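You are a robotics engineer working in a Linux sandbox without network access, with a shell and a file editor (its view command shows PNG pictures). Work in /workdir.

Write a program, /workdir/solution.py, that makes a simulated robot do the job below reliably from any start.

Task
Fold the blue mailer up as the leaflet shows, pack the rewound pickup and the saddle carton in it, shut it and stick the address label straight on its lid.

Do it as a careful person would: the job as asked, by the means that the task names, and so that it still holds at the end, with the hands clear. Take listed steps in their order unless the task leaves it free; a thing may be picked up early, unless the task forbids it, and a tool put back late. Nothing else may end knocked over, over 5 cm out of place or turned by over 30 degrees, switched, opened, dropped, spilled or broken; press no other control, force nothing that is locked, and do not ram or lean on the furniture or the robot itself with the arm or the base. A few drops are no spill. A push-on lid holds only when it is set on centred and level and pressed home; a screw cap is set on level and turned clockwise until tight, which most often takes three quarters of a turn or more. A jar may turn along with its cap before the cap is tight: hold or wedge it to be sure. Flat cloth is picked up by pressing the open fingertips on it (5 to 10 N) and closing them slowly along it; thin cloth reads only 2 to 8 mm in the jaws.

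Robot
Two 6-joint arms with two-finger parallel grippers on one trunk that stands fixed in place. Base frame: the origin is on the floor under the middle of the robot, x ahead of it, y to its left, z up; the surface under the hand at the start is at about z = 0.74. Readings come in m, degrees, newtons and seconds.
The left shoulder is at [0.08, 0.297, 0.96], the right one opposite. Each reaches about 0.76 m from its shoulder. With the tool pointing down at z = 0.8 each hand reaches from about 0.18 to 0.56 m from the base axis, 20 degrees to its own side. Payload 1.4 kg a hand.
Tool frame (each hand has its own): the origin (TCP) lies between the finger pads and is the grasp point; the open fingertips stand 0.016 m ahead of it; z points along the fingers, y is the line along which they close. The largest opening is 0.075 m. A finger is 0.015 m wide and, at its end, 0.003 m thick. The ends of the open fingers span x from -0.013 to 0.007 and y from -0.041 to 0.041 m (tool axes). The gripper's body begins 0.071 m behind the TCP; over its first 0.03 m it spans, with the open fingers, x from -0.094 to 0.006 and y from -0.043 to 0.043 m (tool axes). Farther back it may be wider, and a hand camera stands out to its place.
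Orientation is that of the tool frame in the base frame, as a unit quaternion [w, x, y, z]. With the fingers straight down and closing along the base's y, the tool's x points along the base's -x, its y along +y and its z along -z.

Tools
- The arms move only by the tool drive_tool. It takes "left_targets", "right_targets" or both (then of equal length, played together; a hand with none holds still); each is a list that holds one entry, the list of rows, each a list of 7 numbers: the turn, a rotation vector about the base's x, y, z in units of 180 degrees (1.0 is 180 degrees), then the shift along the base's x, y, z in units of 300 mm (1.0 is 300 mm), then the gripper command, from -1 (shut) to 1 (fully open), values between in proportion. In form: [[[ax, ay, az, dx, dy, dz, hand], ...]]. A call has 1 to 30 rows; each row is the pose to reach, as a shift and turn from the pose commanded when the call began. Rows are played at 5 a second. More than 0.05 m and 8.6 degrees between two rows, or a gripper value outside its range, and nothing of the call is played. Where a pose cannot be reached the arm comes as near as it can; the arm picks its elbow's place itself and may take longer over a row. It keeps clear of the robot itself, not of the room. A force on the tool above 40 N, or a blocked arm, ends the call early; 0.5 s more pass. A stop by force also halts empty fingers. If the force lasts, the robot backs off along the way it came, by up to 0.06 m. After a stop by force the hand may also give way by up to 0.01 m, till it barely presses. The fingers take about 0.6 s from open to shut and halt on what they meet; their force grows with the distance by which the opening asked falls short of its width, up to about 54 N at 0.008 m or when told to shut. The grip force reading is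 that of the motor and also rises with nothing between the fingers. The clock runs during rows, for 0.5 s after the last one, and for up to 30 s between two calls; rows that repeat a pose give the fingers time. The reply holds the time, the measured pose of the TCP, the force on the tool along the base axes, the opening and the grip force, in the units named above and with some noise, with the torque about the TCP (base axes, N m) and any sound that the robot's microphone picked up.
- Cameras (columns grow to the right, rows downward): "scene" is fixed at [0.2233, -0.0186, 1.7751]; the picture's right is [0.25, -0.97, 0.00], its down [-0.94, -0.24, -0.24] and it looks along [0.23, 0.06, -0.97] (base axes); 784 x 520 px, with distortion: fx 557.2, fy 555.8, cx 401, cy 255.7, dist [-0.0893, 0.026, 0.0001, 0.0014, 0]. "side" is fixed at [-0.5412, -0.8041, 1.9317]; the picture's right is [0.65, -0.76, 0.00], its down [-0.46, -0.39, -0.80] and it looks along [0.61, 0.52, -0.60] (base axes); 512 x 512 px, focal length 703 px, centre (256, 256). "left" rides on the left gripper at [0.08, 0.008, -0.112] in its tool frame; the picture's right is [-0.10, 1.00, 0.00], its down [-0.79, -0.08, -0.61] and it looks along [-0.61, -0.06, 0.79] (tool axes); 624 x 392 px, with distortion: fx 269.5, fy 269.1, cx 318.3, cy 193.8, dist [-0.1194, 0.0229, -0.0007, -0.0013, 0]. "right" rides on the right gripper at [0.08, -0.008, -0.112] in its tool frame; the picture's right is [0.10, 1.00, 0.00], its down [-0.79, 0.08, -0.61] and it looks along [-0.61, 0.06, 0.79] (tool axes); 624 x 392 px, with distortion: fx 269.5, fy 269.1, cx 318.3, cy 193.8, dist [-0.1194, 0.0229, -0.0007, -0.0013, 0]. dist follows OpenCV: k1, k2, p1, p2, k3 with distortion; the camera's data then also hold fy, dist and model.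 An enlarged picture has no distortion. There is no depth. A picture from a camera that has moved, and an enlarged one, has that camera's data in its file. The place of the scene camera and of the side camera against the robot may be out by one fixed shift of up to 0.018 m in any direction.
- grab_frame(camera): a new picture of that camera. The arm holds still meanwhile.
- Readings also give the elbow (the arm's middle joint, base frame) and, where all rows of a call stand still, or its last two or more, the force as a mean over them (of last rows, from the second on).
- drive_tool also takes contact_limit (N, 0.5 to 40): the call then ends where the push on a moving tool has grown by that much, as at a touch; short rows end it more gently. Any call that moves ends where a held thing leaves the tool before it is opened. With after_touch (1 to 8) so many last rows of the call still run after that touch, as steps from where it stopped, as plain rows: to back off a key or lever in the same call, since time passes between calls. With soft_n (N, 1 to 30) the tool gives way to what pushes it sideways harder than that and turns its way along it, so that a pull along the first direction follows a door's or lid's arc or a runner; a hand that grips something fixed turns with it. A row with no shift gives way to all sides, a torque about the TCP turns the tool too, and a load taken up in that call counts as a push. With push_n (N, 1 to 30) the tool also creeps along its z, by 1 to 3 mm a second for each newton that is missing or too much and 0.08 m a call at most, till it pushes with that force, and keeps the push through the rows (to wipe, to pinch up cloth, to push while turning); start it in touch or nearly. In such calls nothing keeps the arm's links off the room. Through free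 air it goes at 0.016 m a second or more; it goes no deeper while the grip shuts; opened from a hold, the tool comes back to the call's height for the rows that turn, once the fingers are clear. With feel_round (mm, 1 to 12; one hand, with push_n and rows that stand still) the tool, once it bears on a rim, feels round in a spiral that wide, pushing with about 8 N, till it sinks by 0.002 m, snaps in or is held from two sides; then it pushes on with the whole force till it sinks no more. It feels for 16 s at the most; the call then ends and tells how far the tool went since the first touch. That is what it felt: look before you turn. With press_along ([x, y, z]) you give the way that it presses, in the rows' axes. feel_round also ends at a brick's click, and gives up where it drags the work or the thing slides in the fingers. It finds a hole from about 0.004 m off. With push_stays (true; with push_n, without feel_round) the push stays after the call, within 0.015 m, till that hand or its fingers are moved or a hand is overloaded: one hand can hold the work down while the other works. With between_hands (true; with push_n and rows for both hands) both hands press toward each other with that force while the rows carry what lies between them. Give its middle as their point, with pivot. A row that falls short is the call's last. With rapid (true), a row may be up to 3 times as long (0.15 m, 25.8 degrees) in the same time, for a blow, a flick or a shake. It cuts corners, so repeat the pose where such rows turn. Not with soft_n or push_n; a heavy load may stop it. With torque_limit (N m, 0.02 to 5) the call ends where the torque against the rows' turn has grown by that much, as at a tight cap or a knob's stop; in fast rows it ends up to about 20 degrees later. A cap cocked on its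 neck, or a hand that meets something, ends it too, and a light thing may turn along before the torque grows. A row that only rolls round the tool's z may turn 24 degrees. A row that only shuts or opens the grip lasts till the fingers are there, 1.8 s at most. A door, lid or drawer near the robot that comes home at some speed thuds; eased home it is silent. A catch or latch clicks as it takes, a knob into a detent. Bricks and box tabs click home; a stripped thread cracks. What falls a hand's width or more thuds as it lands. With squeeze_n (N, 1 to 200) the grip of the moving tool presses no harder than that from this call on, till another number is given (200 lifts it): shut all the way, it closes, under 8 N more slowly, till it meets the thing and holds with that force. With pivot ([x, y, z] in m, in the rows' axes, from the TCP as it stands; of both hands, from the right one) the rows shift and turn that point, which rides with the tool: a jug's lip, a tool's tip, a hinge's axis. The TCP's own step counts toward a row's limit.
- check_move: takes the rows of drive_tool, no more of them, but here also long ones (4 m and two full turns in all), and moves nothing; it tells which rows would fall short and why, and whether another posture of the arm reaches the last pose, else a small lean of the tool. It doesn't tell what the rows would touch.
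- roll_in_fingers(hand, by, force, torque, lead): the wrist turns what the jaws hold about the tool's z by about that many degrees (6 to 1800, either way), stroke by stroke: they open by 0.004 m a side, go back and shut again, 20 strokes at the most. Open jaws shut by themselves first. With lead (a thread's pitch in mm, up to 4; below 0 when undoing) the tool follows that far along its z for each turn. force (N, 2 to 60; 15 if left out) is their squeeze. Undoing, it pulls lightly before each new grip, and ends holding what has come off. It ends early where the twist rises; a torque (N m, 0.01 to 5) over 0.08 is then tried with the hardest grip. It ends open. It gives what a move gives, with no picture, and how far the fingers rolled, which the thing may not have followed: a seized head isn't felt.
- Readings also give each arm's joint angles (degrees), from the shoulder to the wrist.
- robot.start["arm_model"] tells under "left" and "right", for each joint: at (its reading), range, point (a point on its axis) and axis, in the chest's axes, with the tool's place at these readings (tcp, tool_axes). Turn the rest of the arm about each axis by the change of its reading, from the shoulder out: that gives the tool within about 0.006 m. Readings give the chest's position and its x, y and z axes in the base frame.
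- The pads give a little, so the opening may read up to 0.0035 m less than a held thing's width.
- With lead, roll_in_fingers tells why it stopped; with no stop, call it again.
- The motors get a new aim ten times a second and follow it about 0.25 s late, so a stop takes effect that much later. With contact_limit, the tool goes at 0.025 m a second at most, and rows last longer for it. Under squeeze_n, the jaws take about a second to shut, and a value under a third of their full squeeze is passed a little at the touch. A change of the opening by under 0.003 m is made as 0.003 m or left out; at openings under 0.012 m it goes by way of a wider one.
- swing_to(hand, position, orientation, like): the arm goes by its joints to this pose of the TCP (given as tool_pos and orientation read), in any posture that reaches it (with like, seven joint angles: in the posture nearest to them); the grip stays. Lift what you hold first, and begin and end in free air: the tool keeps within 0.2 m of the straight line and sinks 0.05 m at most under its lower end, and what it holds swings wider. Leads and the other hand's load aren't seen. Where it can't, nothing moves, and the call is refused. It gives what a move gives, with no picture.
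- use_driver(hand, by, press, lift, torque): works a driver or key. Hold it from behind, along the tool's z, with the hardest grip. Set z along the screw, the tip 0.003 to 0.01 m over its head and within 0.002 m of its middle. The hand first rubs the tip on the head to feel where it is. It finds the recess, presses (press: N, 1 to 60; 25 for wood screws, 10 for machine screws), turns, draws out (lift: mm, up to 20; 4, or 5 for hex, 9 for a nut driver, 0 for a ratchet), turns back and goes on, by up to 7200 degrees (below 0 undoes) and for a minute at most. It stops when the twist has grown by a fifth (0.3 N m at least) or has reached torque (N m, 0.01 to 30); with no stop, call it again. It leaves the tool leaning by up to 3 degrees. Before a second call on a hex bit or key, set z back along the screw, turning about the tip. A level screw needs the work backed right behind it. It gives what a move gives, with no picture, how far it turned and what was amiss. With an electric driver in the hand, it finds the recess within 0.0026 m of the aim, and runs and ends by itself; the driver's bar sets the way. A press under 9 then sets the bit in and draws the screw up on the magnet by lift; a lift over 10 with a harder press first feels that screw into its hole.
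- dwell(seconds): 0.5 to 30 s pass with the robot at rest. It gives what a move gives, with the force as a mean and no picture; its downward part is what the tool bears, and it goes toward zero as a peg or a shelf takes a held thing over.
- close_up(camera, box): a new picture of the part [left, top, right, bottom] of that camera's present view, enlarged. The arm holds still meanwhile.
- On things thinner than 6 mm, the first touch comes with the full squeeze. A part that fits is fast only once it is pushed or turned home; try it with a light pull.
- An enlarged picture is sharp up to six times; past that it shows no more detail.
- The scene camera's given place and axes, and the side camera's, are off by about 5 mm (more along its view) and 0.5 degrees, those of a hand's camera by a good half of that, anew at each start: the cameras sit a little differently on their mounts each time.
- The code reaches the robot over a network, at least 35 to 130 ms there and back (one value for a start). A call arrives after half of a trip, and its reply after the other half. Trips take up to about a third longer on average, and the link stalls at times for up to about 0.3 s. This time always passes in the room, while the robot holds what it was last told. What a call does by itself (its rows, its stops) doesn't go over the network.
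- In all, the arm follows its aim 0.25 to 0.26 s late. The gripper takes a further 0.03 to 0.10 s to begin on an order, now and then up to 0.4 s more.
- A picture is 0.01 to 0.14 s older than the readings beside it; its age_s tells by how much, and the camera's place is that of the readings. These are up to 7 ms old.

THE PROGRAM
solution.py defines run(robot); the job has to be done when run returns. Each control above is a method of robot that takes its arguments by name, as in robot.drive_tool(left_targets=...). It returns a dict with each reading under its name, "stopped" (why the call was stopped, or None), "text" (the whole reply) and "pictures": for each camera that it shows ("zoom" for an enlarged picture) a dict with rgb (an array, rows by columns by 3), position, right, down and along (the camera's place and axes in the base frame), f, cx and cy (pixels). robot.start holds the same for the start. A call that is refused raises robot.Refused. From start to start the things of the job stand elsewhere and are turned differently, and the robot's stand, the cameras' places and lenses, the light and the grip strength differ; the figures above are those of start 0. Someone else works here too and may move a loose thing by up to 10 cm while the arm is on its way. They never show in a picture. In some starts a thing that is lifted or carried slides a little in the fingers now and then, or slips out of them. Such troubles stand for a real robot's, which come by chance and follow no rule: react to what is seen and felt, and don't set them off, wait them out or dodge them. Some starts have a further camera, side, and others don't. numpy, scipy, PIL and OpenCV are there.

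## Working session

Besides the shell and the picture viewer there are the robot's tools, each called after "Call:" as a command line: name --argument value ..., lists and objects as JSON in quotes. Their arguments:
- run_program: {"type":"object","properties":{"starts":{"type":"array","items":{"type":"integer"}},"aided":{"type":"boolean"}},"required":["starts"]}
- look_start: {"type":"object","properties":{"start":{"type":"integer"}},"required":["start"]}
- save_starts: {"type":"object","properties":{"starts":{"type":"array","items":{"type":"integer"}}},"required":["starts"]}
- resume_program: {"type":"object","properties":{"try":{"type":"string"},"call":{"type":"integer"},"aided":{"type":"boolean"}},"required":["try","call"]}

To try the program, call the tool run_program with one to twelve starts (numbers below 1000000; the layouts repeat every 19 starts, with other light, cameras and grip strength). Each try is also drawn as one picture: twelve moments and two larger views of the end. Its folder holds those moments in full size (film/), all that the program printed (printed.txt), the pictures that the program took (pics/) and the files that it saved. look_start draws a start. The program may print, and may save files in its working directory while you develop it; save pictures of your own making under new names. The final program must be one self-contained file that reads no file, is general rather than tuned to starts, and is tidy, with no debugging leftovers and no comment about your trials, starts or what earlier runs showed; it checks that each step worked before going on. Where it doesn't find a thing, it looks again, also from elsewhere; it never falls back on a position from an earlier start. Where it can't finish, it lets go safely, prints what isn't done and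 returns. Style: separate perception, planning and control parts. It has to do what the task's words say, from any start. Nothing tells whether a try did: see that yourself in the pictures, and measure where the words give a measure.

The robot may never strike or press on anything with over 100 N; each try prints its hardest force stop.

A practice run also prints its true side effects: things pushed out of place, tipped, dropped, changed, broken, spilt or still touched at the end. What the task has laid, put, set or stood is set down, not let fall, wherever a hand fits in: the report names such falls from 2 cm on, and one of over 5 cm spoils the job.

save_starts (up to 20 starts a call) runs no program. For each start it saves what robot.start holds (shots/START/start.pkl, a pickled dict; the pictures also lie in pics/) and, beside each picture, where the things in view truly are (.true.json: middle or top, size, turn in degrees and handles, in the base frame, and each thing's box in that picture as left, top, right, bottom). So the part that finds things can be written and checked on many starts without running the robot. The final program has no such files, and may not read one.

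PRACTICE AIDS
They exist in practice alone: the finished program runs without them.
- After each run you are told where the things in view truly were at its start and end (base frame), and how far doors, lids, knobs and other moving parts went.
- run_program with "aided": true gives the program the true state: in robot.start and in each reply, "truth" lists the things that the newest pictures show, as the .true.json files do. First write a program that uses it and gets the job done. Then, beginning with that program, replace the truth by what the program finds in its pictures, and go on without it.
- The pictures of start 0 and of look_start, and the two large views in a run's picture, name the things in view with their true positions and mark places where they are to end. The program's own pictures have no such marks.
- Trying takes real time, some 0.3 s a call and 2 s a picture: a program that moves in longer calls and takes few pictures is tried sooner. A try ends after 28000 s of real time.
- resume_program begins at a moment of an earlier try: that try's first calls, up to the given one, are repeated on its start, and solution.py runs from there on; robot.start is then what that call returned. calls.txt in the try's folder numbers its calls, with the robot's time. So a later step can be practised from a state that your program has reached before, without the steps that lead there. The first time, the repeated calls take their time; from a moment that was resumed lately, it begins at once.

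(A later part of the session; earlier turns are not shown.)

```bash
cd /workdir && cat src/40_perception.py src/60_control.py
```

```text
# ======================================================================================
# Perception: pictures, the flat blank, calibration
# ======================================================================================

class View:
    """A picture with the camera that took it."""

    def __init__(self, picture):
        self.rgb = np.asarray(picture["rgb"])
        left, _, right = np.linalg.svd(np.c_[picture["right"], picture["down"], picture["along"]])
        self.given = pose(1000 * np.asarray(picture["position"]), left @ right)
        self.frame = self.given
        self.focal = np.array([picture["f"], picture.get("fy", picture["f"])], float)
        self.centre = np.array([picture["cx"], picture["cy"]], float) - 0.5
        self.dist = np.array(picture.get("dist", np.zeros(5)), float)
        self.size = np.array(self.rgb.shape[1::-1])
        self.hand = self.motor = None
        self.smooth = cv2.GaussianBlur(self.rgb.astype(np.float32), (0, 0), 0.8) + 6
        self.blue = (self.smooth[..., 2] - self.smooth[..., 0]) / (self.smooth[..., 2] + self.smooth[..., 0])

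    def project(self, points, frame=None):
        """Pixels of points in the room; those far outside the lens's field come out off the picture."""
        frame = self.frame if frame is None else frame
        local = (np.asarray(points, float) - frame[:3, 3]) @ frame[:3, :3]
        depth = np.maximum(local[..., 2], 1.0)
        x, y = local[..., 0] / depth, local[..., 1] / depth
        r2 = np.minimum(x * x + y * y, 3.2)
        k1, k2, p1, p2, k3 = self.dist
        radial = 1 + k1 * r2 + k2 * r2 ** 2 + k3 * r2 ** 3
        near = r2 < 3.2
        bent = np.stack([x * radial + near * (2 * p1 * x * y + p2 * (r2 + 2 * x * x)),
                         y * radial + near * (p1 * (r2 + 2 * y * y) + 2 * p2 * x * y)], -1)
        return bent * self.focal + self.centre

    def rays(self, pixels):
        matrix = np.array([[self.focal[0], 0, self.centre[0]], [0, self.focal[1], self.centre[1]], [0, 0, 1]])
        stop = (cv2.TERM_CRITERIA_COUNT, 20, 0)
        flat = cv2.undistortPointsIter(np.asarray(pixels, float).reshape(-1, 1, 2), matrix, self.dist, None, None, stop)
        return unit(np.c_[flat[:, 0], np.ones(len(flat))] @ self.frame[:3, :3].T)

    def on_level(self, pixels, height):
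        rays = self.rays(pixels)
        return self.frame[:3, 3] + rays * ((height - self.frame[2, 3]) / rays[:, 2:])

    def shows(self, points, margin=0):
        pixels = self.project(points)
        return ((pixels >= margin) & (pixels < self.size - margin)).all(-1)

    def top_view(self, image, plane, reach, step):
        """The image laid onto a plane: rows along its Y, columns along its X, from -reach to reach."""
        line = np.arange(-reach, reach + 0.1 * step, step)
        grid = np.stack([*np.meshgrid(line, line), np.zeros((len(line),) * 2)], -1)
        return sample(image, self.project(apply(plane, grid)))


def sample(image, pixels):
    pixels = np.clip(pixels, -9, 9999).astype(np.float32)
    return cv2.remap(image, pixels[..., 0], pixels[..., 1], cv2.INTER_LINEAR,
                     borderMode=cv2.BORDER_CONSTANT, borderValue=(np.nan,) * 4)


def outline_marks(step):
    """Points along the panels' edges: (panel, point in the flat blank, outward direction, is it a cut edge)."""
    marks = []
    flat = Mailer(np.eye(4))
    for name, panel in PANELS.items():
        for a, b in zip(panel.outline, np.roll(panel.outline, -1, 0)):
            length = np.linalg.norm(b - a)
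            if length < 6:
                continue
            along = (b - a) / length
            outward = np.array([along[1], -along[0], 0])
            count = max(1, int((length - 4) / step))
            for s in 2 + (np.arange(count) + 0.5) * (length - 4) / count:
                point = np.array([*(a + along * s), CARD / 2])
                marks.append((name, point, outward, flat.distances(point[None] + 4 * outward)[0] > 2))
    return marks


BLANK_EDGE = np.array([(point, outward) for _, point, outward, cut in outline_marks(5) if cut])


def search_blank(view, near, reach, yaws):
    """The pose of the flat blank that best covers the blue in a picture, and the share it explains."""
    step, half = 3.0, 282
    plane = pose((near[0], near[1], TABLE + CARD))
    blue = np.nan_to_num(view.top_view(view.blue, plane, reach + half, step))
    evidence = (blue > 0.2).astype(np.float32) - (blue < -0.15)
    best = (-np.inf, None)
    for yaw in yaws:
        stencil = np.zeros((int(2 * half / step) + 1,) * 2, np.float32)
        for panel in PANELS.values():
            corners = (panel.outline @ turn(Z, yaw)[:2, :2].T + half) / step
            cv2.fillPoly(stencil, [np.round(corners * 16).astype(np.int32)], 1.0, shift=4)
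        rim = cv2.dilate(stencil, np.ones((9, 9))) - stencil
        _, score, _, (column, row) = cv2.minMaxLoc(cv2.matchTemplate(evidence, stencil - rim, cv2.TM_CCORR))
        score /= (stencil + rim).sum()
        if score > best[0]:
            best = (score, flat_pose(near[0] + column * step - reach, near[1] + row * step - reach, yaw, TABLE))
    return best[1], best[0]


def edge_normals(view, points, outward, along, frame=None):
    """Pixels of edge points and the directions across the edge in the picture."""
    pixels = view.project(points, frame)
    tangent = unit(view.project(points + along, frame) - pixels + 1e-9)
    normals = np.stack([tangent[:, 1], -tangent[:, 0]], -1)
    flip = ((view.project(points + outward, frame) - pixels) * normals).sum(-1) < 0
    return pixels, np.where(flip[:, None], -normals, normals)


def blank_edges(view, blank, frame, reach):
    """Where the flat blank's edges show in a picture: their points on the blank, pixels and normals."""
    local, outward = BLANK_EDGE[:, 0].copy(), BLANK_EDGE[:, 1] @ blank[:3, :3].T
    facing = ((frame[:3, 3] - apply(blank, local)) * outward).sum(-1) > 0
    local[:, 2] = np.where(facing, 0, CARD)
    pixels, normals = edge_normals(view, apply(blank, local), outward, np.cross(outward, Z), frame)
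    steps = np.arange(-reach - 3, reach + 3.1, 0.5)
    blue = sample(view.blue, pixels[:, None] + normals[:, None] * steps[:, None])
    fall = np.where((blue[:, :-12] > 0.12) & (blue[:, 12:] < -0.12), blue[:, 4:-8] - blue[:, 8:-4], 0)
    window = np.clip(fall.argmax(1)[:, None] + np.arange(-3, 4), 0, fall.shape[1] - 1)
    weights = np.take_along_axis(fall, window, 1) ** 2 + 1e-9
    found = pixels + normals * ((steps[6:-6][window] * weights).sum(1) / weights.sum(1))[:, None]
    seen = fall.max(1) > 0.1
    return local[seen], found[seen], normals[seen]


def edge_errors(view, edges, blank, frame):
    local, found, normals = edges
    return ((view.project(apply(blank, local), frame) - found) * normals).sum(-1)


def fit_camera(view, blank, frame):
    """Move a camera until the blank's outline matches its picture; gives the pose and the edges."""
    scale = np.array([20, 20, 20, 4, 4, 4.0])
    about_blank = pose(blank[:3, 3])
    x = np.zeros(6)

    def moved(x):
        return about_blank @ small_motion(x) @ inverse(about_blank) @ frame

    for reach in (24, 14, 8, 4, 3):
        edges = blank_edges(view, blank, moved(x), reach)
        x = least_squares(lambda x: np.r_[edge_errors(view, edges, blank, moved(x)), x / scale], x,
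                          loss="soft_l1", f_scale=max(0.5, reach / 10), x_scale=scale).x
    good = np.abs(edge_errors(view, edges, blank, moved(x))) < 1.5
    return moved(x), tuple(part[good] for part in edges)


def read_blank(view, near, reach, yaws):
    """Find the flat blank in a picture: its pose as that camera has it, and its edges; or None."""
    rough, score = search_blank(view, near, reach, yaws)
    if score < 0.15:
        return None
    frame, edges = fit_camera(view, rough, view.frame)
    if len(edges[0]) < 45:
        return None
    seen = view.frame @ inverse(frame) @ rough
    return flat_pose(seen[0, 3], seen[1, 3], yaw_of(seen), TABLE), edges


def open_fingertips(view):
    """The apexes of the open fingers in their hand's picture: (point in the hand's frame, pixel) of those seen."""
    found = []
    for side in (-1, 1):
        apex = np.array([5.6, side * 39.7, 0])
        top, inside = view.project([apex, (3, side * 43, -25)], view.mount)
        offsets = np.stack(np.meshgrid(np.arange(-20, 20, 0.25), np.arange(-20, 45, 0.25)), -1)
        patch = sample(view.smooth, top + offsets)
        column, row = np.clip(4 * (inside - top + 20), 6, (153, 253)).astype(int)
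        finger = np.median(patch[row - 6:row + 6, column - 6:column + 6], (0, 1))
        behind = np.median(patch[:25], (0, 1)) - finger
        if np.linalg.norm(behind) < 40 or patch[:25].std((0, 1)).max() > 12:
            continue
        labels = cv2.connectedComponents(((patch - finger) @ behind < 0.5 * behind @ behind).astype(np.uint8))[1]
        rows, columns = np.nonzero(labels == labels[row, column])
        if labels[row, column] and rows.min() > 25:
            found.append((apex, top + np.array([columns[rows < rows.min() + 6].mean(), rows.min()]) / 4 - 20))
    return found


class Calibration:
    """What the readings and the cameras' data are off by, found from pictures of the flat blank."""

    def __init__(self, arms):
        self.arms = arms
        self.mounts = {camera: np.zeros(6) for camera in (*HANDS, "scene")}
        self.sightings = []
        self.fingertips = {hand: [] for hand in HANDS}

    def camera_frame(self, view, zero_error=None, mount=None):
        if view.hand is None:
            mount = self.mounts["scene"] if mount is None else mount
            return view.given @ small_motion(mount)
        arm = self.arms[view.hand]
        zero_error = arm.zero_error if zero_error is None else zero_error
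        mount = self.mounts[view.hand] if mount is None else mount
        return arm.forward(view.motor + zero_error + view.sag) @ view.mount @ small_motion(mount)

    def solve(self, blank):
        """Fit the joints' zero errors, the cameras' mounts and the blank's pose; gives that pose."""
        spread = np.r_[[1.5] * 12, ([2.5] * 3 + [0.3] * 3) * 2, [11] * 3, [0.5] * 3, 30, 30, 5]

        def unpack(x):
            zero = {"left": np.radians(x[:6]), "right": np.radians(x[6:12]), None: None}
            mounts = {"left": x[12:18], "right": x[18:24], None: x[24:30]}
            return zero, mounts, blank @ flat_pose(*x[30:], 0)

        def errors(x):
            zero, mounts, frame = unpack(x)
            parts = [x / spread]
            for view, edges in self.sightings:
                camera = self.camera_frame(view, zero[view.hand], mounts[view.hand])
                parts.append(edge_errors(view, edges, frame, camera) * 3 / np.sqrt(len(edges[0])))
            for hand in HANDS:
                for view, point, pixel in self.fingertips[hand]:
                    camera = view.mount @ small_motion(mounts[hand])
                    parts.append(view.project(point, camera) - pixel)
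            return np.concatenate(parts)

        zero, mounts, frame = unpack(least_squares(errors, np.zeros(33), x_scale=spread, loss="soft_l1", max_nfev=20).x)
        for hand in HANDS:
            self.arms[hand].zero_error, self.mounts[hand] = zero[hand], mounts[hand]
        self.mounts["scene"] = mounts[None]
        return frame


# ======================================================================================
# Control
# ======================================================================================

class Rig:
    """Drives the arms along true fingertip poses and takes calibrated pictures."""

    def __init__(self, robot):
        self.robot = robot
        self.reply = start = robot.start
        self.arms = {hand: Arm(hand, start["arm_model"][hand], start["chest position"]) for hand in HANDS}
        self.calibration = Calibration(self.arms)
        self.lenses = {name: View(picture) for name, picture in start["pictures"].items()}
        self.mounts = {hand: inverse(self.read_tip(hand)) @ self.lenses[hand].given for hand in HANDS}
        self.command = {hand: self.read_tip(hand) for hand in HANDS}
        self.grip = dict.fromkeys(HANDS, FULL_OPENING)
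        self.sounds = []

    def read_tip(self, hand):
        w, x, y, z = self.reply[f"{hand}_orientation"]
        axes = Rotation.from_quat([x, y, z, w]).as_matrix()
        return pose(1000 * np.array(self.reply[f"{hand}_tool_pos"]), axes) @ TIP_IN_TOOL

    def motor(self, hand):
        return np.radians(np.array(self.reply[f"{hand}_joint angles"])[REAL_JOINTS])

    def tip(self, hand):
        """Where the fingertips truly are."""
        arm = self.arms[hand]
        return arm.forward(arm.true_joints(arm.solve(self.read_tip(hand))[0]))

    def opening(self, hand):
        return 1000 * self.reply[f"{hand}_opening"]

    def force(self, hand):
        return np.array(self.reply[f"{hand}_wrist_force"])

    def balls(self, hand):
        return self.arms[hand].balls(self.arms[hand].solve(self.tip(hand))[0][None], self.opening(hand))

    def commanded(self, hand, stop):
        """The pose to command so that the fingertips truly come to a stop's pose and press with its force."""
        arm = self.arms[hand]
        q, slack = arm.solve(stop.pose)
        if slack < -12:
            raise Trouble(f"a pose is out of the {hand} arm's reach")
        return arm.forward(arm.motor_joints(q) + (arm.lead(q, stop.force) if stop.force.any() else 0))

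    def follow(self, hand, stops, hold=1, **options):
        return self.follow_together({hand: stops}, hold, **options)

    def follow_together(self, strokes, hold=1, **options):
        """Move hands in step through their stops; gives False if the robot cut the move short."""
        poses, grips, durations = {}, {}, []
        for hand, stops in strokes.items():
            path = poses[hand] = np.array([self.command[hand]] + [self.commanded(hand, stop) for stop in stops])
            grips[hand] = np.array([self.grip[hand]] + [stop.opening for stop in stops])
            steps = np.array([stop.speed for stop in stops]) / 5
            durations += [np.linalg.norm(np.diff(path[:, :3, 3], axis=0), axis=1) / np.minimum(steps, 42),
                          np.linalg.norm(turn_between(path[:-1], path[1:]), axis=1) / np.minimum(steps * 0.6, 7.5),
                          np.abs(np.diff(grips[hand])) / (2 * steps)]
        clock = np.r_[0, np.cumsum(1e-6 + np.max(durations, 0))]
        times = np.linspace(0, clock[-1], int(np.ceil(clock[-1])) + 1)[1:]
        places = np.interp(np.r_[times, [clock[-1]] * hold], clock, np.arange(len(clock)))
        for first in range(0, len(places), 30):
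            part, targets = places[first:first + 30], {}
            legs = np.minimum(part.astype(int), len(clock) - 2)
            for hand in strokes:
                path = np.array([blend(*poses[hand][leg:leg + 2], place - leg) for leg, place in zip(legs, part)])
                grip = np.interp(part, np.arange(len(clock)), grips[hand])
                start, tools = self.command[hand] @ inverse(TIP_IN_TOOL), path @ inverse(TIP_IN_TOOL)
                rows = np.c_[turn_between(start, tools) / 180, (tools - start)[:, :3, 3] / 300, 2 * grip / FULL_OPENING - 1]
                targets[f"{hand}_targets"] = [rows.tolist()]
                self.command[hand], self.grip[hand] = path[-1], grip[-1]
            self.reply = self.robot.drive_tool(**targets, **options)
            if self.reply["stopped"] or "out of reach" in self.reply["text"]:
                self.command |= {hand: self.read_tip(hand) for hand in strokes}
                return False
        return True

    def wait(self, seconds):
        self.reply = self.robot.dwell(seconds=seconds)

    def look(self, camera, around=None, radius=None):
        """A picture, enlarged to a ball round a point if one is given."""
        if around is None:
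            self.reply = self.reply | self.robot.grab_frame(camera=camera)
            return self.placed(View(self.reply["pictures"][camera]), camera)
        lens = self.lenses[camera]
        frame = self.camera_frame(camera)
        half = radius * lens.focal[0] / np.linalg.norm(around - frame[:3, 3]) * lens.size / lens.size[1]
        half = np.clip(half, lens.size / 12, lens.size / 2 - 1)
        middle = np.clip(lens.project(around, frame), half, lens.size - half)
        self.reply = self.reply | self.robot.close_up(camera=camera, box=[int(v) for v in (*middle - half, *middle + half)])
        return self.placed(View(self.reply["pictures"]["zoom"]), camera)

    def camera_frame(self, camera):
        mount = small_motion(self.calibration.mounts.get(camera, np.zeros(6)))
        return (self.tip(camera) @ self.mounts[camera] if camera in HANDS else self.lenses[camera].given) @ mount

    def placed(self, view, camera):
        if camera in HANDS:
            arm = self.arms[camera]
            view.hand, view.mount = camera, self.mounts[camera]
            view.motor = arm.solve(self.read_tip(camera))[0]
            view.sag = arm.sag(view.motor)
        view.frame = self.camera_frame(camera)
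        return view
```

```bash
cd /workdir && cat src/55_strokes.py dev/harness.py dev/mk.sh dev/out.sh
```

```text
# ======================================================================================
# Planning: the strokes that fold the card
# ======================================================================================

def all_attitudes():
    """The hand's axes for every lean up to 72 degrees and every roll."""
    leans = [np.eye(3)] + [turn((cos(way), sin(way), 0), 12 * ring) for ring in range(1, 7)
                           for way in np.arange(0, 360, 360 / (8, 12, 18, 24, 36, 36)[ring - 1])]
    return np.array([lean @ turn(Z, roll) @ DOWN for lean in leans for roll in np.arange(0, 360, 22.5)])


ATTITUDES = all_attitudes()
LEANS = np.degrees(np.arccos(-ATTITUDES[:, 2, 2]))
LIFT_OPENING = 44.0
TIP_BALLS = HAND_BALLS[HAND_BALLS[:, 2] > -50]


def tip_poses(mailer, point, *normals):
    """Poses of the shut fingers whose tip rests, at a point, on planes with these normals."""
    axes = mailer.frame[:3, :3] @ ATTITUDES
    return pose(point + sum((np.abs(normal @ axes) @ (6.5, 3, 0))[:, None] * normal for normal in normals), axes)


def grip_axes(panel, slope, slant, sign):
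    """Axes, in the flat blank's frame, of a hand that meets a panel's free edge.

    The fingers close across a plane that rises from the crease at the slope, and slant within that plane."""
    back = turn(Z, slant) @ PANELS[panel].outward
    return turn(PANELS[panel].axis, slope) @ np.c_[np.cross(back, sign * Z), sign * Z, -back]


def grip_pose(mailer, panel, tip, slant, sign):
    """The fingers on both faces of a panel, their tips at a point of the flat blank."""
    return mailer.panel_frames()[panel] @ pose((*tip, CARD / 2), grip_axes(panel, 0, slant, sign))


def push_stop(mailer, panel, point, force=0.0, gap=0.0, drag=0.0, finger=0, opening=0.0, touch=(), **more):
    """One finger (1 or -1), or both shut (0), on a panel's outer face, the tip over a point of the flat blank.

    Where the finger leans past the panel's edge, its flank bears on that edge instead."""
    frame, outline, axes = mailer.panel_frames()[panel], PANELS[panel], mailer.frame[:3, :3] @ ATTITUDES
    centres, radii = np.split(TIP_BALLS[finger * TIP_BALLS[:, 1] >= 0], [3], 1)
    balls = centres @ np.swapaxes(frame[:3, :3].T @ axes, 1, 2)
    beside = np.maximum(((balls[..., :2] + point) @ outline.normals.T - outline.limits).max(-1), 0)
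    reach = np.sqrt(np.maximum(radii.T ** 2 - beside ** 2, 0))
    depth = np.where((reach > 0) | (radii.T < 1.6), balls[..., 2] + reach, -np.inf).max(1)
    places = apply(frame, np.c_[np.tile(point, (len(depth), 1)), -gap - depth]) - finger * opening / 2 * axes[:, :, 1]
    push = frame[:3, :3] @ (force * (Z - drag * outline.outward))
    stop = Stop(pose(places, axes), mailer, opening, push, (panel, *touch), **more)
    stop.cost += LEANS ** 2 / 4000 + np.maximum(depth - 6, 0) ** 2 / 60
    return stop


def bent(mailer, shares, slope):
    """The mailer with a chain of creases bent further, each by its share, until the last panel has a slope."""
    more = max(slope - sum(mailer.angles[name] for name in shares), 0)
    return mailer.folded({name: mailer.angles[name] + share * more for name, share in shares.items()})


def pad_stop(mailer, panel, shares, point, lean, slant, sign, below=0.0, beyond=0.0, press=0.0, lift=0.0,
             opening=LIFT_OPENING, speed=30):
    """The end of the outer finger's pad at a point of a panel's underside, or below it or farther in."""
    frame = mailer.panel_frames()[panel]
    along = -frame[:3, :3] @ PANELS[panel].outward
    axes = mailer.frame[:3, :3] @ grip_axes(panel, 90 - lean, slant, sign)
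    at = apply(frame, (*point, 0)) + beyond * along - below * Z
    at[2] = max(at[2], TABLE + 3 * sin(lean) + 6 * abs(sin(slant)))
    return Stop(pose(at + sign * axes[:, 1] * opening / 2, axes), mailer, opening, press * along + lift * frame[:3, 2],
                ("table", *shares), speed=speed)


def pry_stroke(mailer, panel, edge, shares, slope, slant, sign):
    """Press a finger's pad against a cut edge that lies on the table and draw it up by friction."""
    def stop(state, **more):
        return pad_stop(state, panel, shares, edge, 3.5, slant, sign, **more)

    stops = [stop(mailer, below=-22, beyond=-6, speed=50), stop(mailer, below=9, beyond=-6, lift=-3.5),
             stop(mailer, below=9, beyond=3, press=6, lift=-3.5)]
    stops += [stop(bent(mailer, shares, part * slope), beyond=3, press=6, lift=1.5, speed=40) for part in (0.25, 0.5, 0.75, 1)]
    raised = stops[-1].mailer
    stops.append(stop(raised, beyond=-10, speed=60))
    stops[-1].mailer = mailer.sprung_back({name: raised.angles[name] for name in shares})
    return stops


def scoop_stroke(mailer, panel, edge, tip, shares, slope, slant, sign):
    """Bring a finger under the edge of a panel that stands a little off the table, slide in and grip it."""
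    def stop(state, lean, slanted, point=edge, **more):
        return pad_stop(state, panel, shares, point, lean, slanted * slant, sign, **more)

    stops = [stop(mailer, 12, 0.3, below=-20, beyond=-9, speed=50), stop(mailer, 12, 0.3, below=9, beyond=-9, lift=-1.5),
             stop(mailer, 12, 0.3, below=9, beyond=2, press=4.5, lift=-1.5)]
    for part in (0.4, 0.55, 0.7, 0.85, 1):
        stops.append(stop(bent(mailer, shares, part * slope), 12 + (78 - slope) * (part - 0.25) / 0.75, part,
                          below=4, beyond=4 * part + 2, press=5 - 3 * part, lift=1))
    state = stops[-1].mailer
    stops.append(stop(state, 90 - slope, 1, tip, opening=16))
    stops[-1].ignore = (panel,)
    return stops + [Stop(grip_pose(state, panel, tip, slant, sign), state, 0, touch=("table", *shares), ignore=(panel,), speed=25)]


def ear_grip(mailer, wall, side, tip, slant, sign):
    """Makes the stops of a hand that holds a wall's ear; the ear may be bent to any angle that leaves it room."""
    s, w, ear = SIDE[side], 1 if wall == "back" else -1, f"{side} {wall} ear"

    def stop(angle, opening=0.0, back=0.0, bends=np.arange(0, 61, 7.5), speed=45):
        bends = np.array([bend for bend in bends if 43.5 * sin(bend - 4) * -cos(angle) < 3.5 * sin(angle)] or [0])
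        poses = [grip_pose(mailer.folded({wall: angle, ear: bend}), ear, (s * tip[0], w * tip[1]), s * w * slant, sign)
                 @ pose(-back * Z) for bend in bends]
        return Stop(poses, mailer.folded({wall: angle}), opening, touch=("table", wall), ignore=(ear,),
                    cost=bends ** 2 / 2500, speed=speed)
    return stop


def turn_and_leave(stop, mailer, wall, ear, first, top):
    """Turn a gripped wall to an angle; then back to where it will rest, and let go."""
    rested = mailer.sprung_back({wall: top}, held=True)
    rest, bend = rested.angles[wall], mailer.angles[ear]
    there = [stop(angle) for angle in np.linspace(first, top, 2 + int((top - first) / 13))[1:]]
    back = [stop(angle, speed=60) for angle in np.linspace(top, rest, 5)[1:]]
    back += [stop(rest, 26, away, np.maximum(bend + np.array([-15, -7, 0, 7]), 0), 60) for away in (0, 22, 45)]
    back[-1].mailer = rested
    return there, back


def raise_stroke(mailer, wall, side, top, tip, slope, slant, sign):
    """Scoop up an ear and turn its wall up by it: the stops to take hold, to turn, and to leave."""
    s, w, ear = SIDE[side], 1 if wall == "back" else -1, f"{side} {wall} ear"
    take = scoop_stroke(mailer, ear, (s * 127.5, w * 76), (s * tip[0], w * tip[1]), {ear: 1}, slope, s * w * slant, sign)
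    mailer = mailer.sprung_back({ear: slope})
    return take, *turn_and_leave(ear_grip(mailer, wall, side, tip, slant, sign), mailer, wall, ear, mailer.angles[wall], top)


def regrip_stroke(mailer, wall, side, top, tip, ahead, slant, sign):
    """Grip the ear of a half-raised wall, the hand some degrees ahead of the wall, and turn the wall on."""
    ear, stop = f"{side} {wall} ear", ear_grip(mailer, wall, side, tip, slant, sign)
    first, bends = mailer.angles[wall] + ahead, np.maximum(mailer.angles[ear] + np.array([-15, -7, 0, 7]), 0)
    take = [stop(first, opening, away, bends) for opening, away in ((34, 45), (34, 22), (34, 0), (0, 0))]
    for part in take[:-1]:
        part.mailer = mailer
    return take, *turn_and_leave(stop, mailer, wall, ear, first, top)


def drag_stroke(mailer, goal, spot, force):
    """The shut fingers press on a spot of the flat card and take it along to another place."""
    def stop(share, height, press):
        state = mailer.moved(blend(mailer.frame, goal, share))
        poses = tip_poses(state, state.point(*spot, CARD + height), Z)[LEANS < 30]
        return Stop(poses, state, force=-press * Z, touch=("table", *lying_flat(state)), cost=LEANS[LEANS < 30] ** 2 / 800, speed=45)

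    count = 2 + int(np.linalg.norm(mailer.point(*spot) - apply(goal, (*spot, 0))) / 60)
    return [stop(0, 15, 0), stop(0, 0, 1), *(stop(share, 0, force) for share in np.linspace(0, 1, count)), stop(1, 0, 0), stop(1, 15, 0)]


def lying_flat(mailer):
    return [name for name in PANELS if mailer.panel_frames()[name][2, 2] > 0.995]


def pin_stops(mailer, spots, force, opening=0.0):
    """Stops above and on the card for a hand that holds it down; spots are (x, y, cost)."""
    level = np.abs(ATTITUDES[:, 2, 1]) < 0.02 if opening else LEANS < 50
    cost = np.concatenate([LEANS[level] ** 2 / 1200 + extra for _, _, extra in spots])
    poses = np.concatenate([tip_poses(mailer, mailer.point(x, y, CARD), Z)[level] for x, y, _ in spots])
    return Stop(poses, mailer, opening, -force * Z, ("table", *lying_flat(mailer)), cost=cost, speed=30)


def plan_pin(arm, room, stop, states, others):
    """Choose a pinning pose that is clear of the other arm and of the mailer in all its states."""
    order = np.argsort(stop.cost)
    best = np.inf
    for first in range(0, len(order), 400):
        chosen = order[first:first + 400]
        if stop.cost[chosen[0]] > best:
            break
        cost = rate(arm, room, stop, chosen, others)
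        for state in states:
            chosen, cost = chosen[np.isfinite(cost)], cost[np.isfinite(cost)]
            later = Stop(stop.poses, state, stop.opening, touch=stop.touch, cost=stop.cost)
            cost = np.maximum(cost, rate(arm, room, later, chosen, None))
        if cost.min(initial=np.inf) < best:
            best, stop.pose = cost.min(), stop.poses[chosen[cost.argmin()]]
    return best


# ---------------- dev harness
import signal, pickle, os, time, json
np.set_printoptions(precision=1, suppress=True, linewidth=200)
def watchdog(sec):
    def boom(*a): raise RuntimeError('watchdog')
    signal.signal(signal.SIGALRM,boom); signal.alarm(sec)
SHORT={n:''.join(w[0] for w in n.split()) if ' ' in n else n for n in CREASES}
def truth_name(n):
    return n.replace('blue mailer ','').replace('wall top','top').replace(' wall','').replace('lid wing','wing').replace(' flap','')
class Spy:
    def __init__(s,robot):
        s.robot=robot; s.start=robot.start; s.n=0; s.truth={}; s.fresh=set(); s.take(robot.start); s.Refused=getattr(robot,'Refused',Exception); s.hist=[]
    def take(s,r):
        if 'truth' in r:
            s.fresh=set()
            for t in r['truth']: s.truth[truth_name(t['name'])]=t; s.fresh.add(truth_name(t['name']))
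    def __getattr__(s,k):
        f=getattr(s.robot,k)
        def call(**kw):
            r=f(**kw); s.n+=1; s.take(r)
            if k!='check_move':
                extra=[l for l in r['text'].split('\n') if not l.startswith(('time','left_','right_','chest','left joints','right joints','taken')) and 'f, cx' not in l]
                if r['stopped'] or extra: print(f'  !![{s.n}]',r['stopped'],[e[:170] for e in extra])
            return r
        return call
    def frame(s):
        t=s.truth['blue mailer']; return flat_pose(t['centre'][0]*1000,t['centre'][1]*1000,t['yaw'],TABLE)
    def angles(s): return {k:t['now'] for k,t in s.truth.items() if 'now' in t and k in CREASES}
def rep(rig,M,tag=''):
    s=rig.robot; I=inverse(M); o=f'[{s.n}] {tag:9s}'
    for h in HANDS:
        t=rig.tip(h)
        if t[2,3]<880: o+=f' {h[0]}{np.round((I@t)[:3,3]).astype(int)}e{I[:3,:3]@(t-rig.aim(h))[:3,3]}F{I[:3,:3]@rig.force(h)}'.replace('  ',' ')
    if 'blue mailer' in s.truth:
        m=s.truth['blue mailer']; o+=f' M{np.round(apply(I,np.array(m["centre"])*1000)).astype(int)}y{wrap(m["yaw"]-yaw_of(M)):.0f}t{m["tilt"]}'
    print(o,' '.join(f'{SHORT[k]}{"=" if k in s.fresh else "~"}{a:.0f}' for k,a in s.angles().items() if abs(a)>0.9))
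def save(view,name): cv2.imwrite(name+'.jpg',view.rgb[:,:,::-1])
def checkpoint(obj,rig,name):
    spy=rig.robot; rig.robot=None; rig.reply={k:v for k,v in rig.reply.items() if k!='pictures'}
    sg=rig.calibration.sightings; rig.calibration.sightings=[]
    with open(f'ck_{name}.pkl','wb') as f: Pk(f).dump((obj,spy.n,spy.truth))
    rig.robot=spy; rig.calibration.sightings=sg; print(f'CHECKPOINT {name} call {spy.n}')
class Pk(pickle.Pickler):
    def persistent_id(s,o):
        if isinstance(o,type) and globals().get(o.__name__) is o and o.__module__ not in ('builtins',) and not o.__module__.startswith(('scipy','numpy')): return o.__name__
    def reducer_override(s,o):
        c=type(o)
        if globals().get(c.__name__) is c and not c.__module__.startswith(('scipy','numpy','builtins')):
            import copyreg; return copyreg._reconstructor,(c,object,None),o.__dict__
        return NotImplemented
class Un(pickle.Unpickler):
    def persistent_load(s,n): return globals()[n]
def restore(robot,path):
    obj,n,truth=Un(open(path,'rb')).load(); spy=Spy(robot); spy.n=n; spy.truth=truth|spy.truth; return obj,spy
def tool(M,p,lean,cam):
    z=-unit(lean); x=np.asarray(cam,float); x=unit(x-z*(x@z))
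    return M@pose(p,np.c_[x,np.cross(z,x),z])
#!/bin/bash
cd /workdir; cat src/*.py dev/harness.py "$@" > solution.py; python3 -m py_compile solution.py; date +%T
#!/bin/bash
cd /workdir; n=$(ls -d runs/* | tail -1 | cut -c1-8); for d in ${n}_*; do echo "== $d"; cut -c1-${1:-250} $d/printed.txt | tail -${2:-70}; done; date +%T
```

```bash
cd /workdir && cat dev/cal.py dev/e18.py dev/e19.py dev/fake.py dev/dry.py dev/a9.py
```

```text
CALIBRATION_POSES = [(0, 0, 0, 0, 170), (25, 30, 80, -30, 110), (-20, -30, 70, 30, 120), (30, -25, -20, 0, 100),
                     (-15, 30, -70, 20, 120), (20, 0, -100, -20, 130), (-25, 0, 20, 40, 90), (35, 10, 110, 0, 90)]
OTHER={'left':'right','right':'left'}
class Job:
    def __init__(s,robot):
        s.rig=Rig(Spy(robot)); s.room=Room(); s.mailer=Mailer(pose((300,0,TABLE))); s.pinned={}
    def go(s,hand,goal,opening):
        rig=s.rig; t=time.time()
        route=plan_route(rig.arms[hand],s.room,s.mailer,(rig.tip(hand),rig.opening(hand)),(goal,opening),rig.balls(OTHER[hand]))
        if time.time()-t>1.5: print('route',round(time.time()-t,1))
        return rig.follow(hand,route)
    def park(s,hand,opening=0): s.go(hand,natural_pose(s.rig.arms[hand],(300,-SIDE[hand]*430,1000)),opening)
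    def calibrate(s):
        rig=s.rig; cal=rig.calibration
        for h in HANDS: s.park(h,75)
        v=rig.look('scene'); blank,edges=read_blank(v,(330,0),240,np.arange(-150,-29,3))
        v=rig.look('scene',apply(blank,(0,60,0)),260); blank,edges=read_blank(v,blank[:2,3],9,[yaw_of(blank)]); cal.sightings.append((v,edges))
        s.mailer=Mailer(blank); s.scene0=rig.look('scene')
        for h in HANDS:
            arm=rig.arms[h]
            for pitch,side,roll,x,z in CALIBRATION_POSES:
                for k in np.arange(1,0,-0.1):
                    p=apply(blank,(x,30,z+40*(1-k))); p[0]=max(p[0],300+40*(1-k))
                    T=natural_pose(arm,p,k*pitch,k*side*SIDE[h],k*roll*SIDE[h]); q,slack=arm.solve(T); c=arm.balls(q[None],75)
                    if slack>4 and s.room.slack(c,s.mailer)[0]>8 and (c[0,:,2]-BALL_RADII).min()>TABLE+60: break
                else: print('skip'); continue
                s.go(h,T,75); v=rig.look(h)
                cal.fingertips[h]+=[(v,*f) for f in open_fingertips(v)]
                got=read_blank(v,blank[:2,3],45,yaw_of(blank)+np.arange(-8,9,2))
                if got is None: print('none'); continue
                cal.sightings.append((v,got[1]))
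            s.park(h)
        t=time.time(); blank=cal.solve(blank); s.mailer=Mailer(blank); s.fix=blank@inverse(rig.robot.frame())
        print('cal',[round(float(np.std(edge_errors(v,e,blank,cal.camera_frame(v)))),1) for v,e in cal.sightings])
        for h in HANDS:
            print(h,np.degrees(rig.arms[h].zero_error),cal.mounts[h]); cal.fingertips[h]=[]
        print(cal.mounts['scene'],blank[:2,3],yaw_of(blank),'truth',(inverse(blank)@rig.robot.frame())[:2,3],yaw_of(inverse(blank)@rig.robot.frame()))
    def truth_blocks(s):
        T=s.rig.robot.truth
        for n in ('rewound pickup','saddle carton'):
            t=T[n]; s.room.blocks[n]=Block(s.fix@flat_pose(*np.array(t['centre'][:2])*1000,t['yaw'],748),np.array(t['size'])*1000)
        t=T['address label']; s.room.blocks['feeder']=Block(s.fix@flat_pose(*np.array(t['centre'][:2])*1000,t['yaw'],777.5)@pose((0,30.7,0)),(120,142,75))
    def sync(s,cam='scene',name=None,move=True):
        v=s.rig.look('scene',s.mailer.point(0,20,40),230) if cam=='scene' else s.rig.look(cam)
        if name: save(v,name)
        spy=s.rig.robot; F=s.fix@spy.frame(); d=inverse(s.mailer.frame)@F
        if move and (np.linalg.norm(d[:2,3])>1.6 or abs(yaw_of(d))>1.1): s.mailer=s.mailer.moved(F); print('  moved',d[:2,3],round(yaw_of(d),1))
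        s.mailer=s.mailer.folded({k:a for k,a in spy.angles().items() if k in spy.fresh})
    def show(s,tag,hand,stop=None):
        rig=s.rig; spy=rig.robot; I=inverse(s.mailer.frame); T=I@rig.tip(hand); m=I@s.fix@spy.frame()
        e=I[:3,:3]@(rig.tip(hand)-stop.pose)[:3,3] if stop else ''
        print(f'[{spy.n}] {tag:8s}{hand[0]}{np.round(T[:3,3]).astype(int)} e{e} F{I[:3,:3]@rig.force(hand)} M{np.round(m[:2,3]).astype(int)}y{yaw_of(m):.0f}t{spy.truth["blue mailer"]["tilt"]}'.replace('  ',' ').replace('[ ','['),
              ' '.join(f'{SHORT[k]}={a:.0f}' for k,a in spy.angles().items() if k in spy.fresh and abs(a-s.mailer.angles[k])>1.5))
    def attitude(s,stops):
        I=inverse(s.mailer.frame); f=lambda v: f'{np.degrees(np.arctan2(v[1],v[0])):.0f}'
        o=[f'{np.degrees(np.arccos(-T[2,2])):.0f}@{f(-T[:3,2])}c{f(T[:3,0])}' for T in (I@x.pose for x in stops)]
        return ' '.join(x if i==0 or x!=o[i-1] else '.' for i,x in enumerate(o))
    def unpin(s,hand):
        if hand in s.pinned:
            p=s.pinned.pop(hand); s.rig.follow(hand,[Stop(p.pose,s.mailer,p.opening,speed=40),Stop(pose(15*Z)@p.pose,s.mailer,p.opening)])
    def prepare(s,hand,stops,pin):
        rig=s.rig; arm=rig.arms[hand]; o=OTHER[hand]; t=time.time(); s.unpin(hand)
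        c=plan_stroke(arm,s.room,stops)
        if not np.isfinite(c): why(arm,s.room,stops); raise Trouble('no stroke')
        swept=arm.balls(arm.solve(np.array([x.pose for x in stops]))[0],np.array([x.opening for x in stops]))
        pc=plan_pin(rig.arms[o],s.room,pin,[x.mailer for x in stops[2::2]],swept[::2]); assert np.isfinite(pc),'no pin'
        print(f'plan {time.time()-t:.1f}s cost {c:.1f}',s.attitude(stops),f'| pin {pc:.1f}',apply(inverse(s.mailer.frame),pin.pose[:3,3]),s.attitude([pin]))
        old=s.pinned.get(o)
        if old is None or np.abs(old.pose-pin.pose).max()>0.01:
            s.unpin(o)
            if gaps(rig.balls(hand),rig.arms[o].balls(rig.arms[o].solve(pin.pose)[0][None],pin.opening))[0]<25: s.park(hand)
            s.go(o,pose(15*Z)@pin.pose,pin.opening); rig.follow(o,[Stop(pin.pose,s.mailer,pin.opening,-Z,speed=30),pin]); s.pinned[o]=pin; s.show('pin',o,pin)
        s.go(hand,stops[0].pose,stops[0].opening)
    def best(s,hand,options):
        arm=s.rig.arms[hand]; got=[(plan_stroke(arm,s.room,st[0])+c,k,st) for k,c,st in options]
        print('options',' '.join(f'{k}:{c:.1f}' for c,k,_ in got if np.isfinite(c))); return min(got,key=lambda g:g[0])[2]
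    def zoom(s,h,name,r=35): save(s.rig.look(h,s.rig.tip(h)[:3,3],r),name)
    def play(s,hand,stops,tag='',every=1):
        for i in range(0,len(stops),every):
            part=stops[i:i+every]; s.rig.follow(hand,part); s.show(f'{tag}{i+len(part)-1}',hand,part[-1])
def resume(robot,path):
    job,spy=restore(robot,'/workdir/runs/'+path); job.rig.robot=spy; job.rig.reply=robot.start; return job

def why(arm,room,stops,others=None):
    for i,st in enumerate(stops):
        ok=np.flatnonzero(np.isfinite(st.cost)); q,js=arm.solve(st.poses[ok]); g=js>4; o=f'stop {i}: n {len(ok)} joints ok {g.sum()} (best {js.max(initial=-99):.0f})'
        if g.any():
            b=arm.balls(q[g],st.opening); sl=room.slack(b,st.mailer,st.touch,st.ignore,others); k=sl.argmax(); o+=f' room ok {(sl>-3).sum()} (best {sl.max():.1f})'
            if sl.max()<0:
                c=b[k]; parts={n:st.mailer.distances(c,[n])-BALL_RADII-(CLEAR_IN_TOUCH if n in st.touch else CLEAR) for n in PANELS if n not in st.ignore}
                parts|={n:B.distances(c)-BALL_RADII-CLEAR for n,B in (room.blocks|{'platform':PLATFORM}).items() if n not in st.ignore}
                parts['table']=c[:,2]-BALL_RADII-TABLE-(CLEAR_IN_TOUCH if 'table' in st.touch else CLEAR)
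                o+=' '+' '.join(f'{n}:{v.min():.0f}(back {BALL_BACK[v.argmin()]:.0f})' for n,v in parts.items() if v.min()<0)
            if (sl>-3).any(): continue
        print(o)
    for n in range(1,len(stops)+1):
        if not np.isfinite(plan_stroke(arm,room,stops[:n],others)): print('dies at',n-1); break
    I=inverse(stops[0].mailer.frame); f=lambda v: f'{np.degrees(np.arctan2(v[1],v[0])):.0f}'
    for k in (max(n-2,0),n-1):
        st=stops[k]; c=rate(arm,room,st,np.arange(len(st.cost)),others); o=np.argsort(c)[:8]
        print(k,np.isfinite(c).sum(),[f'{np.degrees(np.arccos(-T[2,2])):.0f}@{f(-T[:3,2])}c{f(T[:3,0])}:{x:.1f}' for T,x in zip(I@st.poses[o],c[o])])
def _choose(s,options,quiet=False,enough=-1):
    """options: (key, hand, extra cost, maker)"""
    got=[]; t=time.time()
    for k,h,c,make in options:
        parts=make(); got.append((plan_stroke(s.rig.arms[h],s.room,sum(parts,[]))+c,k,h,parts))
        if got[-1][0]<enough: break
    got.sort(key=lambda g:g[0])
    if not quiet: print(f'options {time.time()-t:.1f}s',' '.join(f'{h[0]}{k}:{c:.1f}'.replace(' ','') for c,k,h,_ in got[:5] if np.isfinite(c)))
    return got[0]
def _drag(s,goal):
    rig=s.rig
    for h in HANDS: s.unpin(h)
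    st={}
    for h in HANDS:
        c,k,_,parts=s.choose([((x,y),h,abs(x-110)/40+abs(y)/40,lambda x=x,y=y:[drag_stroke(s.mailer,goal,(SIDE[h]*x,y),5)]) for x in (110,70) for y in (0,-30)],True); assert np.isfinite(c); st[h]=parts[0]
    n=max(len(x) for x in st.values())
    for h in HANDS:
        while len(st[h])<n: st[h].insert(-2,st[h][-3])
    for h in HANDS: s.go(h,st[h][0].pose,0)
    rig.follow_together({h:x[1:-2] for h,x in st.items()})
    for h in HANDS: s.show('drag',h,st[h][-3])
    rig.follow_together({h:x[-2:] for h,x in st.items()}); s.mailer=s.mailer.moved(goal)
Job.choose=_choose; Job.drag=_drag
TIPS=((97,78),(105,88),(112,85))
def raise_options(m,wall,hands=HANDS):
    return [((top,t[0],sl,al,sg),h,(110-top)/6+(sl-42)/15+(t[0]-97)/10,lambda h=h,a=(top,t,sl,al,sg):raise_stroke(m,wall,h,*a)) for h in hands for top in (110,100,90) for t in TIPS[:2] for sl in (45,58) for al in (22,30,38) for sg in (1,-1)]
def regrip_options(m,wall,hands=HANDS):
    return [((t[0],ah,al,sg),h,ah/6+(t[0]-97)/10+m.angles[f'{h} {wall} ear']/20,lambda h=h,a=(143,t,ah,al,sg):regrip_stroke(m,wall,h,*a)) for h in hands for t in TIPS for ah in (0,8) for al in (38,45,52,60) for sg in (1,-1)]
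def _pry(j,h,panel,edge,shares,spots,tag=''):
    rig=j.rig; pin=pin_stops(j.mailer,spots,24)
    c,k,h,(st,)=j.choose([((al,sg),h,abs(al)/10,lambda a=(al,sg):[pry_stroke(j.mailer,panel,edge,shares,42 if 'ear' in panel else 25,*a)]) for al in (0,20,-20) for sg in (1,-1)])
    j.prepare(h,st,pin); j.sync(h); rig.follow(h,st[1:3]); j.play(h,st[3:-1],'pry',4); j.play(h,st[-1:]); j.sync(h); return pin
def _raise(j,wall,tag):
    rig=j.rig; c,k,h,_=j.choose(raise_options(j.mailer,wall)); assert np.isfinite(c); s=SIDE[h]; w=1 if wall=='back' else -1; ear=f'{h} {wall} ear'
    pin=j.pry(h,ear,(s*127.5,w*76),{ear:1},[(-s*x,w*y,abs(x-10)/30+abs(y-10)/30) for x in (10,35,50) for y in (-15,10)])
    c,k,h,(take,there,back)=j.choose(raise_options(j.mailer,wall,[h])); print(j.attitude(take+there+back))
    j.go(h,take[0].pose,take[0].opening); j.sync(h); j.play(h,take[1:],'take',5); print('opening',rig.opening(h)); j.unpin(OTHER[h]); j.mailer=take[-1].mailer; j.park(OTHER[h])
    j.play(h,there,'turn',2); j.sync('scene',tag+'1',move=False); rig.wait(15); j.play(h,back,'out',4); j.sync('scene',tag+'2')
def _over(j,wall,tag):
    rig=j.rig; c,k,h,(take,there,back)=j.choose(regrip_options(j.mailer,wall)); assert np.isfinite(c); print(j.attitude(take+there+back)); j.park(OTHER[h])
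    j.go(h,take[0].pose,take[0].opening); j.sync(h); j.play(h,take[1:3],'take',2); j.zoom(h,tag+'0',50); j.play(h,take[3:],'grip'); print('opening',rig.opening(h))
    j.play(h,there,'turn',2); j.sync('scene',tag+'1',move=False); rig.wait(15); j.play(h,back,'out',4); j.sync('scene',tag+'2')
Job.pry=_pry; Job.raise_=_raise; Job.over=_over
def reason(arm,room,st,others=None):
    ok=np.flatnonzero(np.isfinite(st.cost)); q,js=arm.solve(st.poses[ok]); g=js>4
    if not g.any():
        k=js.argmax(); d=np.degrees(np.minimum(q[k]-arm.limits[:,0],arm.limits[:,1]-q[k])); return f'j{d.argmin()}:{js[k]:.0f}'
    b=arm.balls(q[g],st.opening); sl=room.slack(b,st.mailer,st.touch,st.ignore,others); c=b[sl.argmax()]
    if sl.max()>-3: return 'turn'
    parts={SHORT.get(n,n):st.mailer.distances(c,[n])-BALL_RADII-(CLEAR_IN_TOUCH if n in st.touch else CLEAR) for n in PANELS if n not in st.ignore}
    parts|={n:B.distances(c)-BALL_RADII-(14 if n=='platform' else CLEAR) for n,B in (room.blocks|{'platform':PLATFORM}).items() if n not in st.ignore}
    parts['table']=c[:,2]-BALL_RADII-TABLE-(CLEAR_IN_TOUCH if 'table' in st.touch else CLEAR)
    n=min(parts,key=lambda n:parts[n].min()); return f'{n}:{parts[n].min():.0f}b{BALL_BACK[parts[n].argmin()]:.0f}'
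def diagnose(j,options,n=8,others=None):
    got=[]
    for k,h,c,make in options:
        stops=sum(make(),[]); arm=j.rig.arms[h]
        bad=[i for i,st in enumerate(stops) if not np.isfinite(rate(arm,j.room,st,np.flatnonzero(np.isfinite(st.cost)),others)).any()]
        got.append((len(bad)+c/10,h,k,bad,stops))
    for _,h,k,bad,stops in sorted(got,key=lambda g:g[0])[:n]:
        print(h[0],k,len(stops),' '.join(f'{i}={reason(j.rig.arms[h],j.room,stops[i],others)}' for i in bad[:7]) or f'{plan_stroke(j.rig.arms[h],j.room,stops,others):.1f}')
def run(robot):
    watchdog(900)
    j=resume(robot,'017_start10/ck_cal.pkl'); rig=j.rig; spy=rig.robot
    j.sync(); j.drag(flat_pose(315,-115,-80,TABLE)); j.sync()
    j.raise_('back','a'); checkpoint(j,j.rig,'b1')
    j.drag(flat_pose(390,-90,-75,TABLE)); j.sync()
    j.over('back','b'); checkpoint(j,j.rig,'b2')
    j.raise_('front','c'); checkpoint(j,j.rig,'f1')
    j.over('front','d'); checkpoint(j,j.rig,'f2')
def run(robot):
    watchdog(600)
    j=Job(robot); rig=j.rig
    for h in HANDS: j.park(h,75)
    v=rig.look('scene'); pickle.dump((rig.reply['pictures']['scene'],rig.robot.truth),open('scene.pkl','wb'))
    j.calibrate(); j.truth_blocks(); checkpoint(j,j.rig,'cal')
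class Fake:
    """Perfect tracking, no physics, no pictures."""
    def __init__(s,n):
        import glob
        s.start=pickle.load(open(f'/workdir/shots/{n}/start.pkl','rb')); t={}
        for f in glob.glob(f'/workdir/shots/{n}/pics/*.true.json'):
            d=json.load(open(f))
            for x in (d if isinstance(d,list) else d.get('things',d)): t[x['name']]=x
        s.start['truth']=list(t.values()); s.r={k:v for k,v in s.start.items() if k not in('pictures','truth')}; s.r['text']='time'; s.rows=0
    def drive_tool(s,**kw):
        for h in HANDS:
            if h+'_targets' in kw:
                rows=np.array(kw[h+'_targets'][0]); s.rows+=len(rows); r=rows[-1]; w,x,y,z=s.r[h+'_orientation']
                q=(Rotation.from_rotvec(r[:3]*np.pi)*Rotation.from_quat([x,y,z,w])).as_quat()
                s.r=s.r|{h+'_orientation':[q[3],*q[:3]],h+'_tool_pos':np.array(s.r[h+'_tool_pos'])+r[3:6]*.3,h+'_opening':(r[6]+1)*.0375}
        return s.r
    def dwell(s,seconds): s.rows+=5*seconds; return s.r
def fake_job(n):
    j=Job(Fake(n)); j.mailer=Mailer(j.rig.robot.frame()); j.fix=np.eye(4); j.truth_blocks()
    for h in HANDS: j.park(h)
    return j
import sys
exec(open('/workdir/solution.py').read()); exec(open('/workdir/dev/fake.py').read())
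os.makedirs('/tmp/dry',exist_ok=True); os.chdir('/tmp/dry')
_resume=resume
def resume(robot,path):
    job,spy=restore(robot,'/workdir/runs/'+path); job.rig.robot=spy
    robot.r=robot.r|{k:v for k,v in job.rig.reply.items() if k not in('truth','text')}; spy.truth=Un(open('/workdir/runs/'+path,'rb')).load()[2]; return job
def _sync(s,cam='scene',name=None,move=True): pass
Job.zoom=lambda *a,**k:None; Job.sync=_sync; Job.show=lambda *a,**k: None
def _play(s,hand,stops,tag="",every=1,**k): s.rig.follow(hand,stops); s.mailer=stops[-1].mailer
Job.play=_play
Rig.tip=lambda s,h: s.want[h] if h in getattr(s,'want',{}) else s.read_tip(h)
_follow=Rig.follow
def follow(s,hand,stops,*a,**k):
    r=_follow(s,hand,stops,*a,**k); s.want=getattr(s,'want',{})|{hand:stops[-1].pose}; return r
Rig.follow=follow
def checkpoint(*a): pass
f=Fake(int(sys.argv[1]) if len(sys.argv)>1 else 10); run(f); print('sim s',f.rows/5)
import sys
exec(open('/workdir/solution.py').read()); exec(open('/workdir/dev/fake.py').read())
j=fake_job(10); j.room.blocks={}
h='left'; s=-1; arm=j.rig.arms[h]
# for each wall angle: own-clearance (pose independent) then joint/platform per mailer pose
def local_table(wall,panel,tips,slants,bends,angles):
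    w=1 if wall=='back' else -1; m=Mailer(pose((0,0,TABLE))); out={}
    hb=len(HAND_BALLS)
    for t in tips:
      for al in slants:
        for sg in (1,-1):
          T=np.zeros((len(angles),len(bends),4,4)); ok=np.zeros((len(angles),len(bends)),bool)
          for a,A in enumerate(angles):
            mm=m.folded({wall:A})
            for b,B in enumerate(bends):
              P=grip_pose(m.folded({wall:A,panel:B} if panel!=wall else {wall:A}),panel,(s*t[0],w*t[1]),al*s*w if panel!=wall else al,sg); T[a,b]=P
              if A>94 and B>np.degrees(np.arcsin(min(1,3.5*np.tan(np.radians(180-A))/43.5)))+4: continue
              c=apply(P,HAND_BALLS[:,:3]); r=HAND_BALLS[:,3]
              d=min((mm.distances(c,[n for n in PANELS if n not in(panel,wall)])-r-CLEAR[:hb]).min(),(c[:,2]-r-TABLE-CLEAR_IN_TOUCH[:hb]).min())
              ok[a,b]=d>-1.5
          out[t,al,sg]=(T,ok)
    return out
def spans(tab,angles,x,y,yaw):
    F=flat_pose(x,y,yaw,0); res={}
    for k,(T,ok) in tab.items():
        q,js=arm.solve(F@T[ok]); g=js>5
        if g.any():
            c=arm.balls(q[g],0); g[g]=(PLATFORM.distances(c.reshape(-1,3)).reshape(len(c),-1)-BALL_RADII).min(1)>14
        o=ok.copy(); o[ok]=g; res[k]=o
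    return res
if __name__=='__main__':
  angles=np.array([0,10,20,30,40,50,60,70,80,86,92,100,110,120,130,141]); bends=np.arange(0,81,10)
  for wall in ('back','front'):
    tab=local_table(wall,f'left {wall} ear',((97,78),(112,85),(105,92)),(15,22,30,37,45,52,60,70),bends,angles)
    for yaw in (-120,-105,-90,-75,-60):
      print(wall,'yaw',yaw,'rows x; cols y=-120..120: G1 top / lowest start of a grip to 141')
      for x in (260,300,340,380,420):
        o=''
        for y in (-120,-60,0,60,120):
            r=spans(tab,angles,x,y,yaw); top=-1; low=999
            for k,ok in r.items():
                a=ok.any(1); 
                if ok[0,:7].any():
                    t=angles[np.argmin(np.r_[a,False])-1]
                    if t>top: top,kt=t,k
                if a[-1]:
                    l=angles[len(a)-np.argmin(np.r_[a[::-1],False])]
                    if l<low: low,kl=l,k
            o+=f' {top:3d}/{low if low<999 else "-":<3}'
        print(' ',x,o)
```

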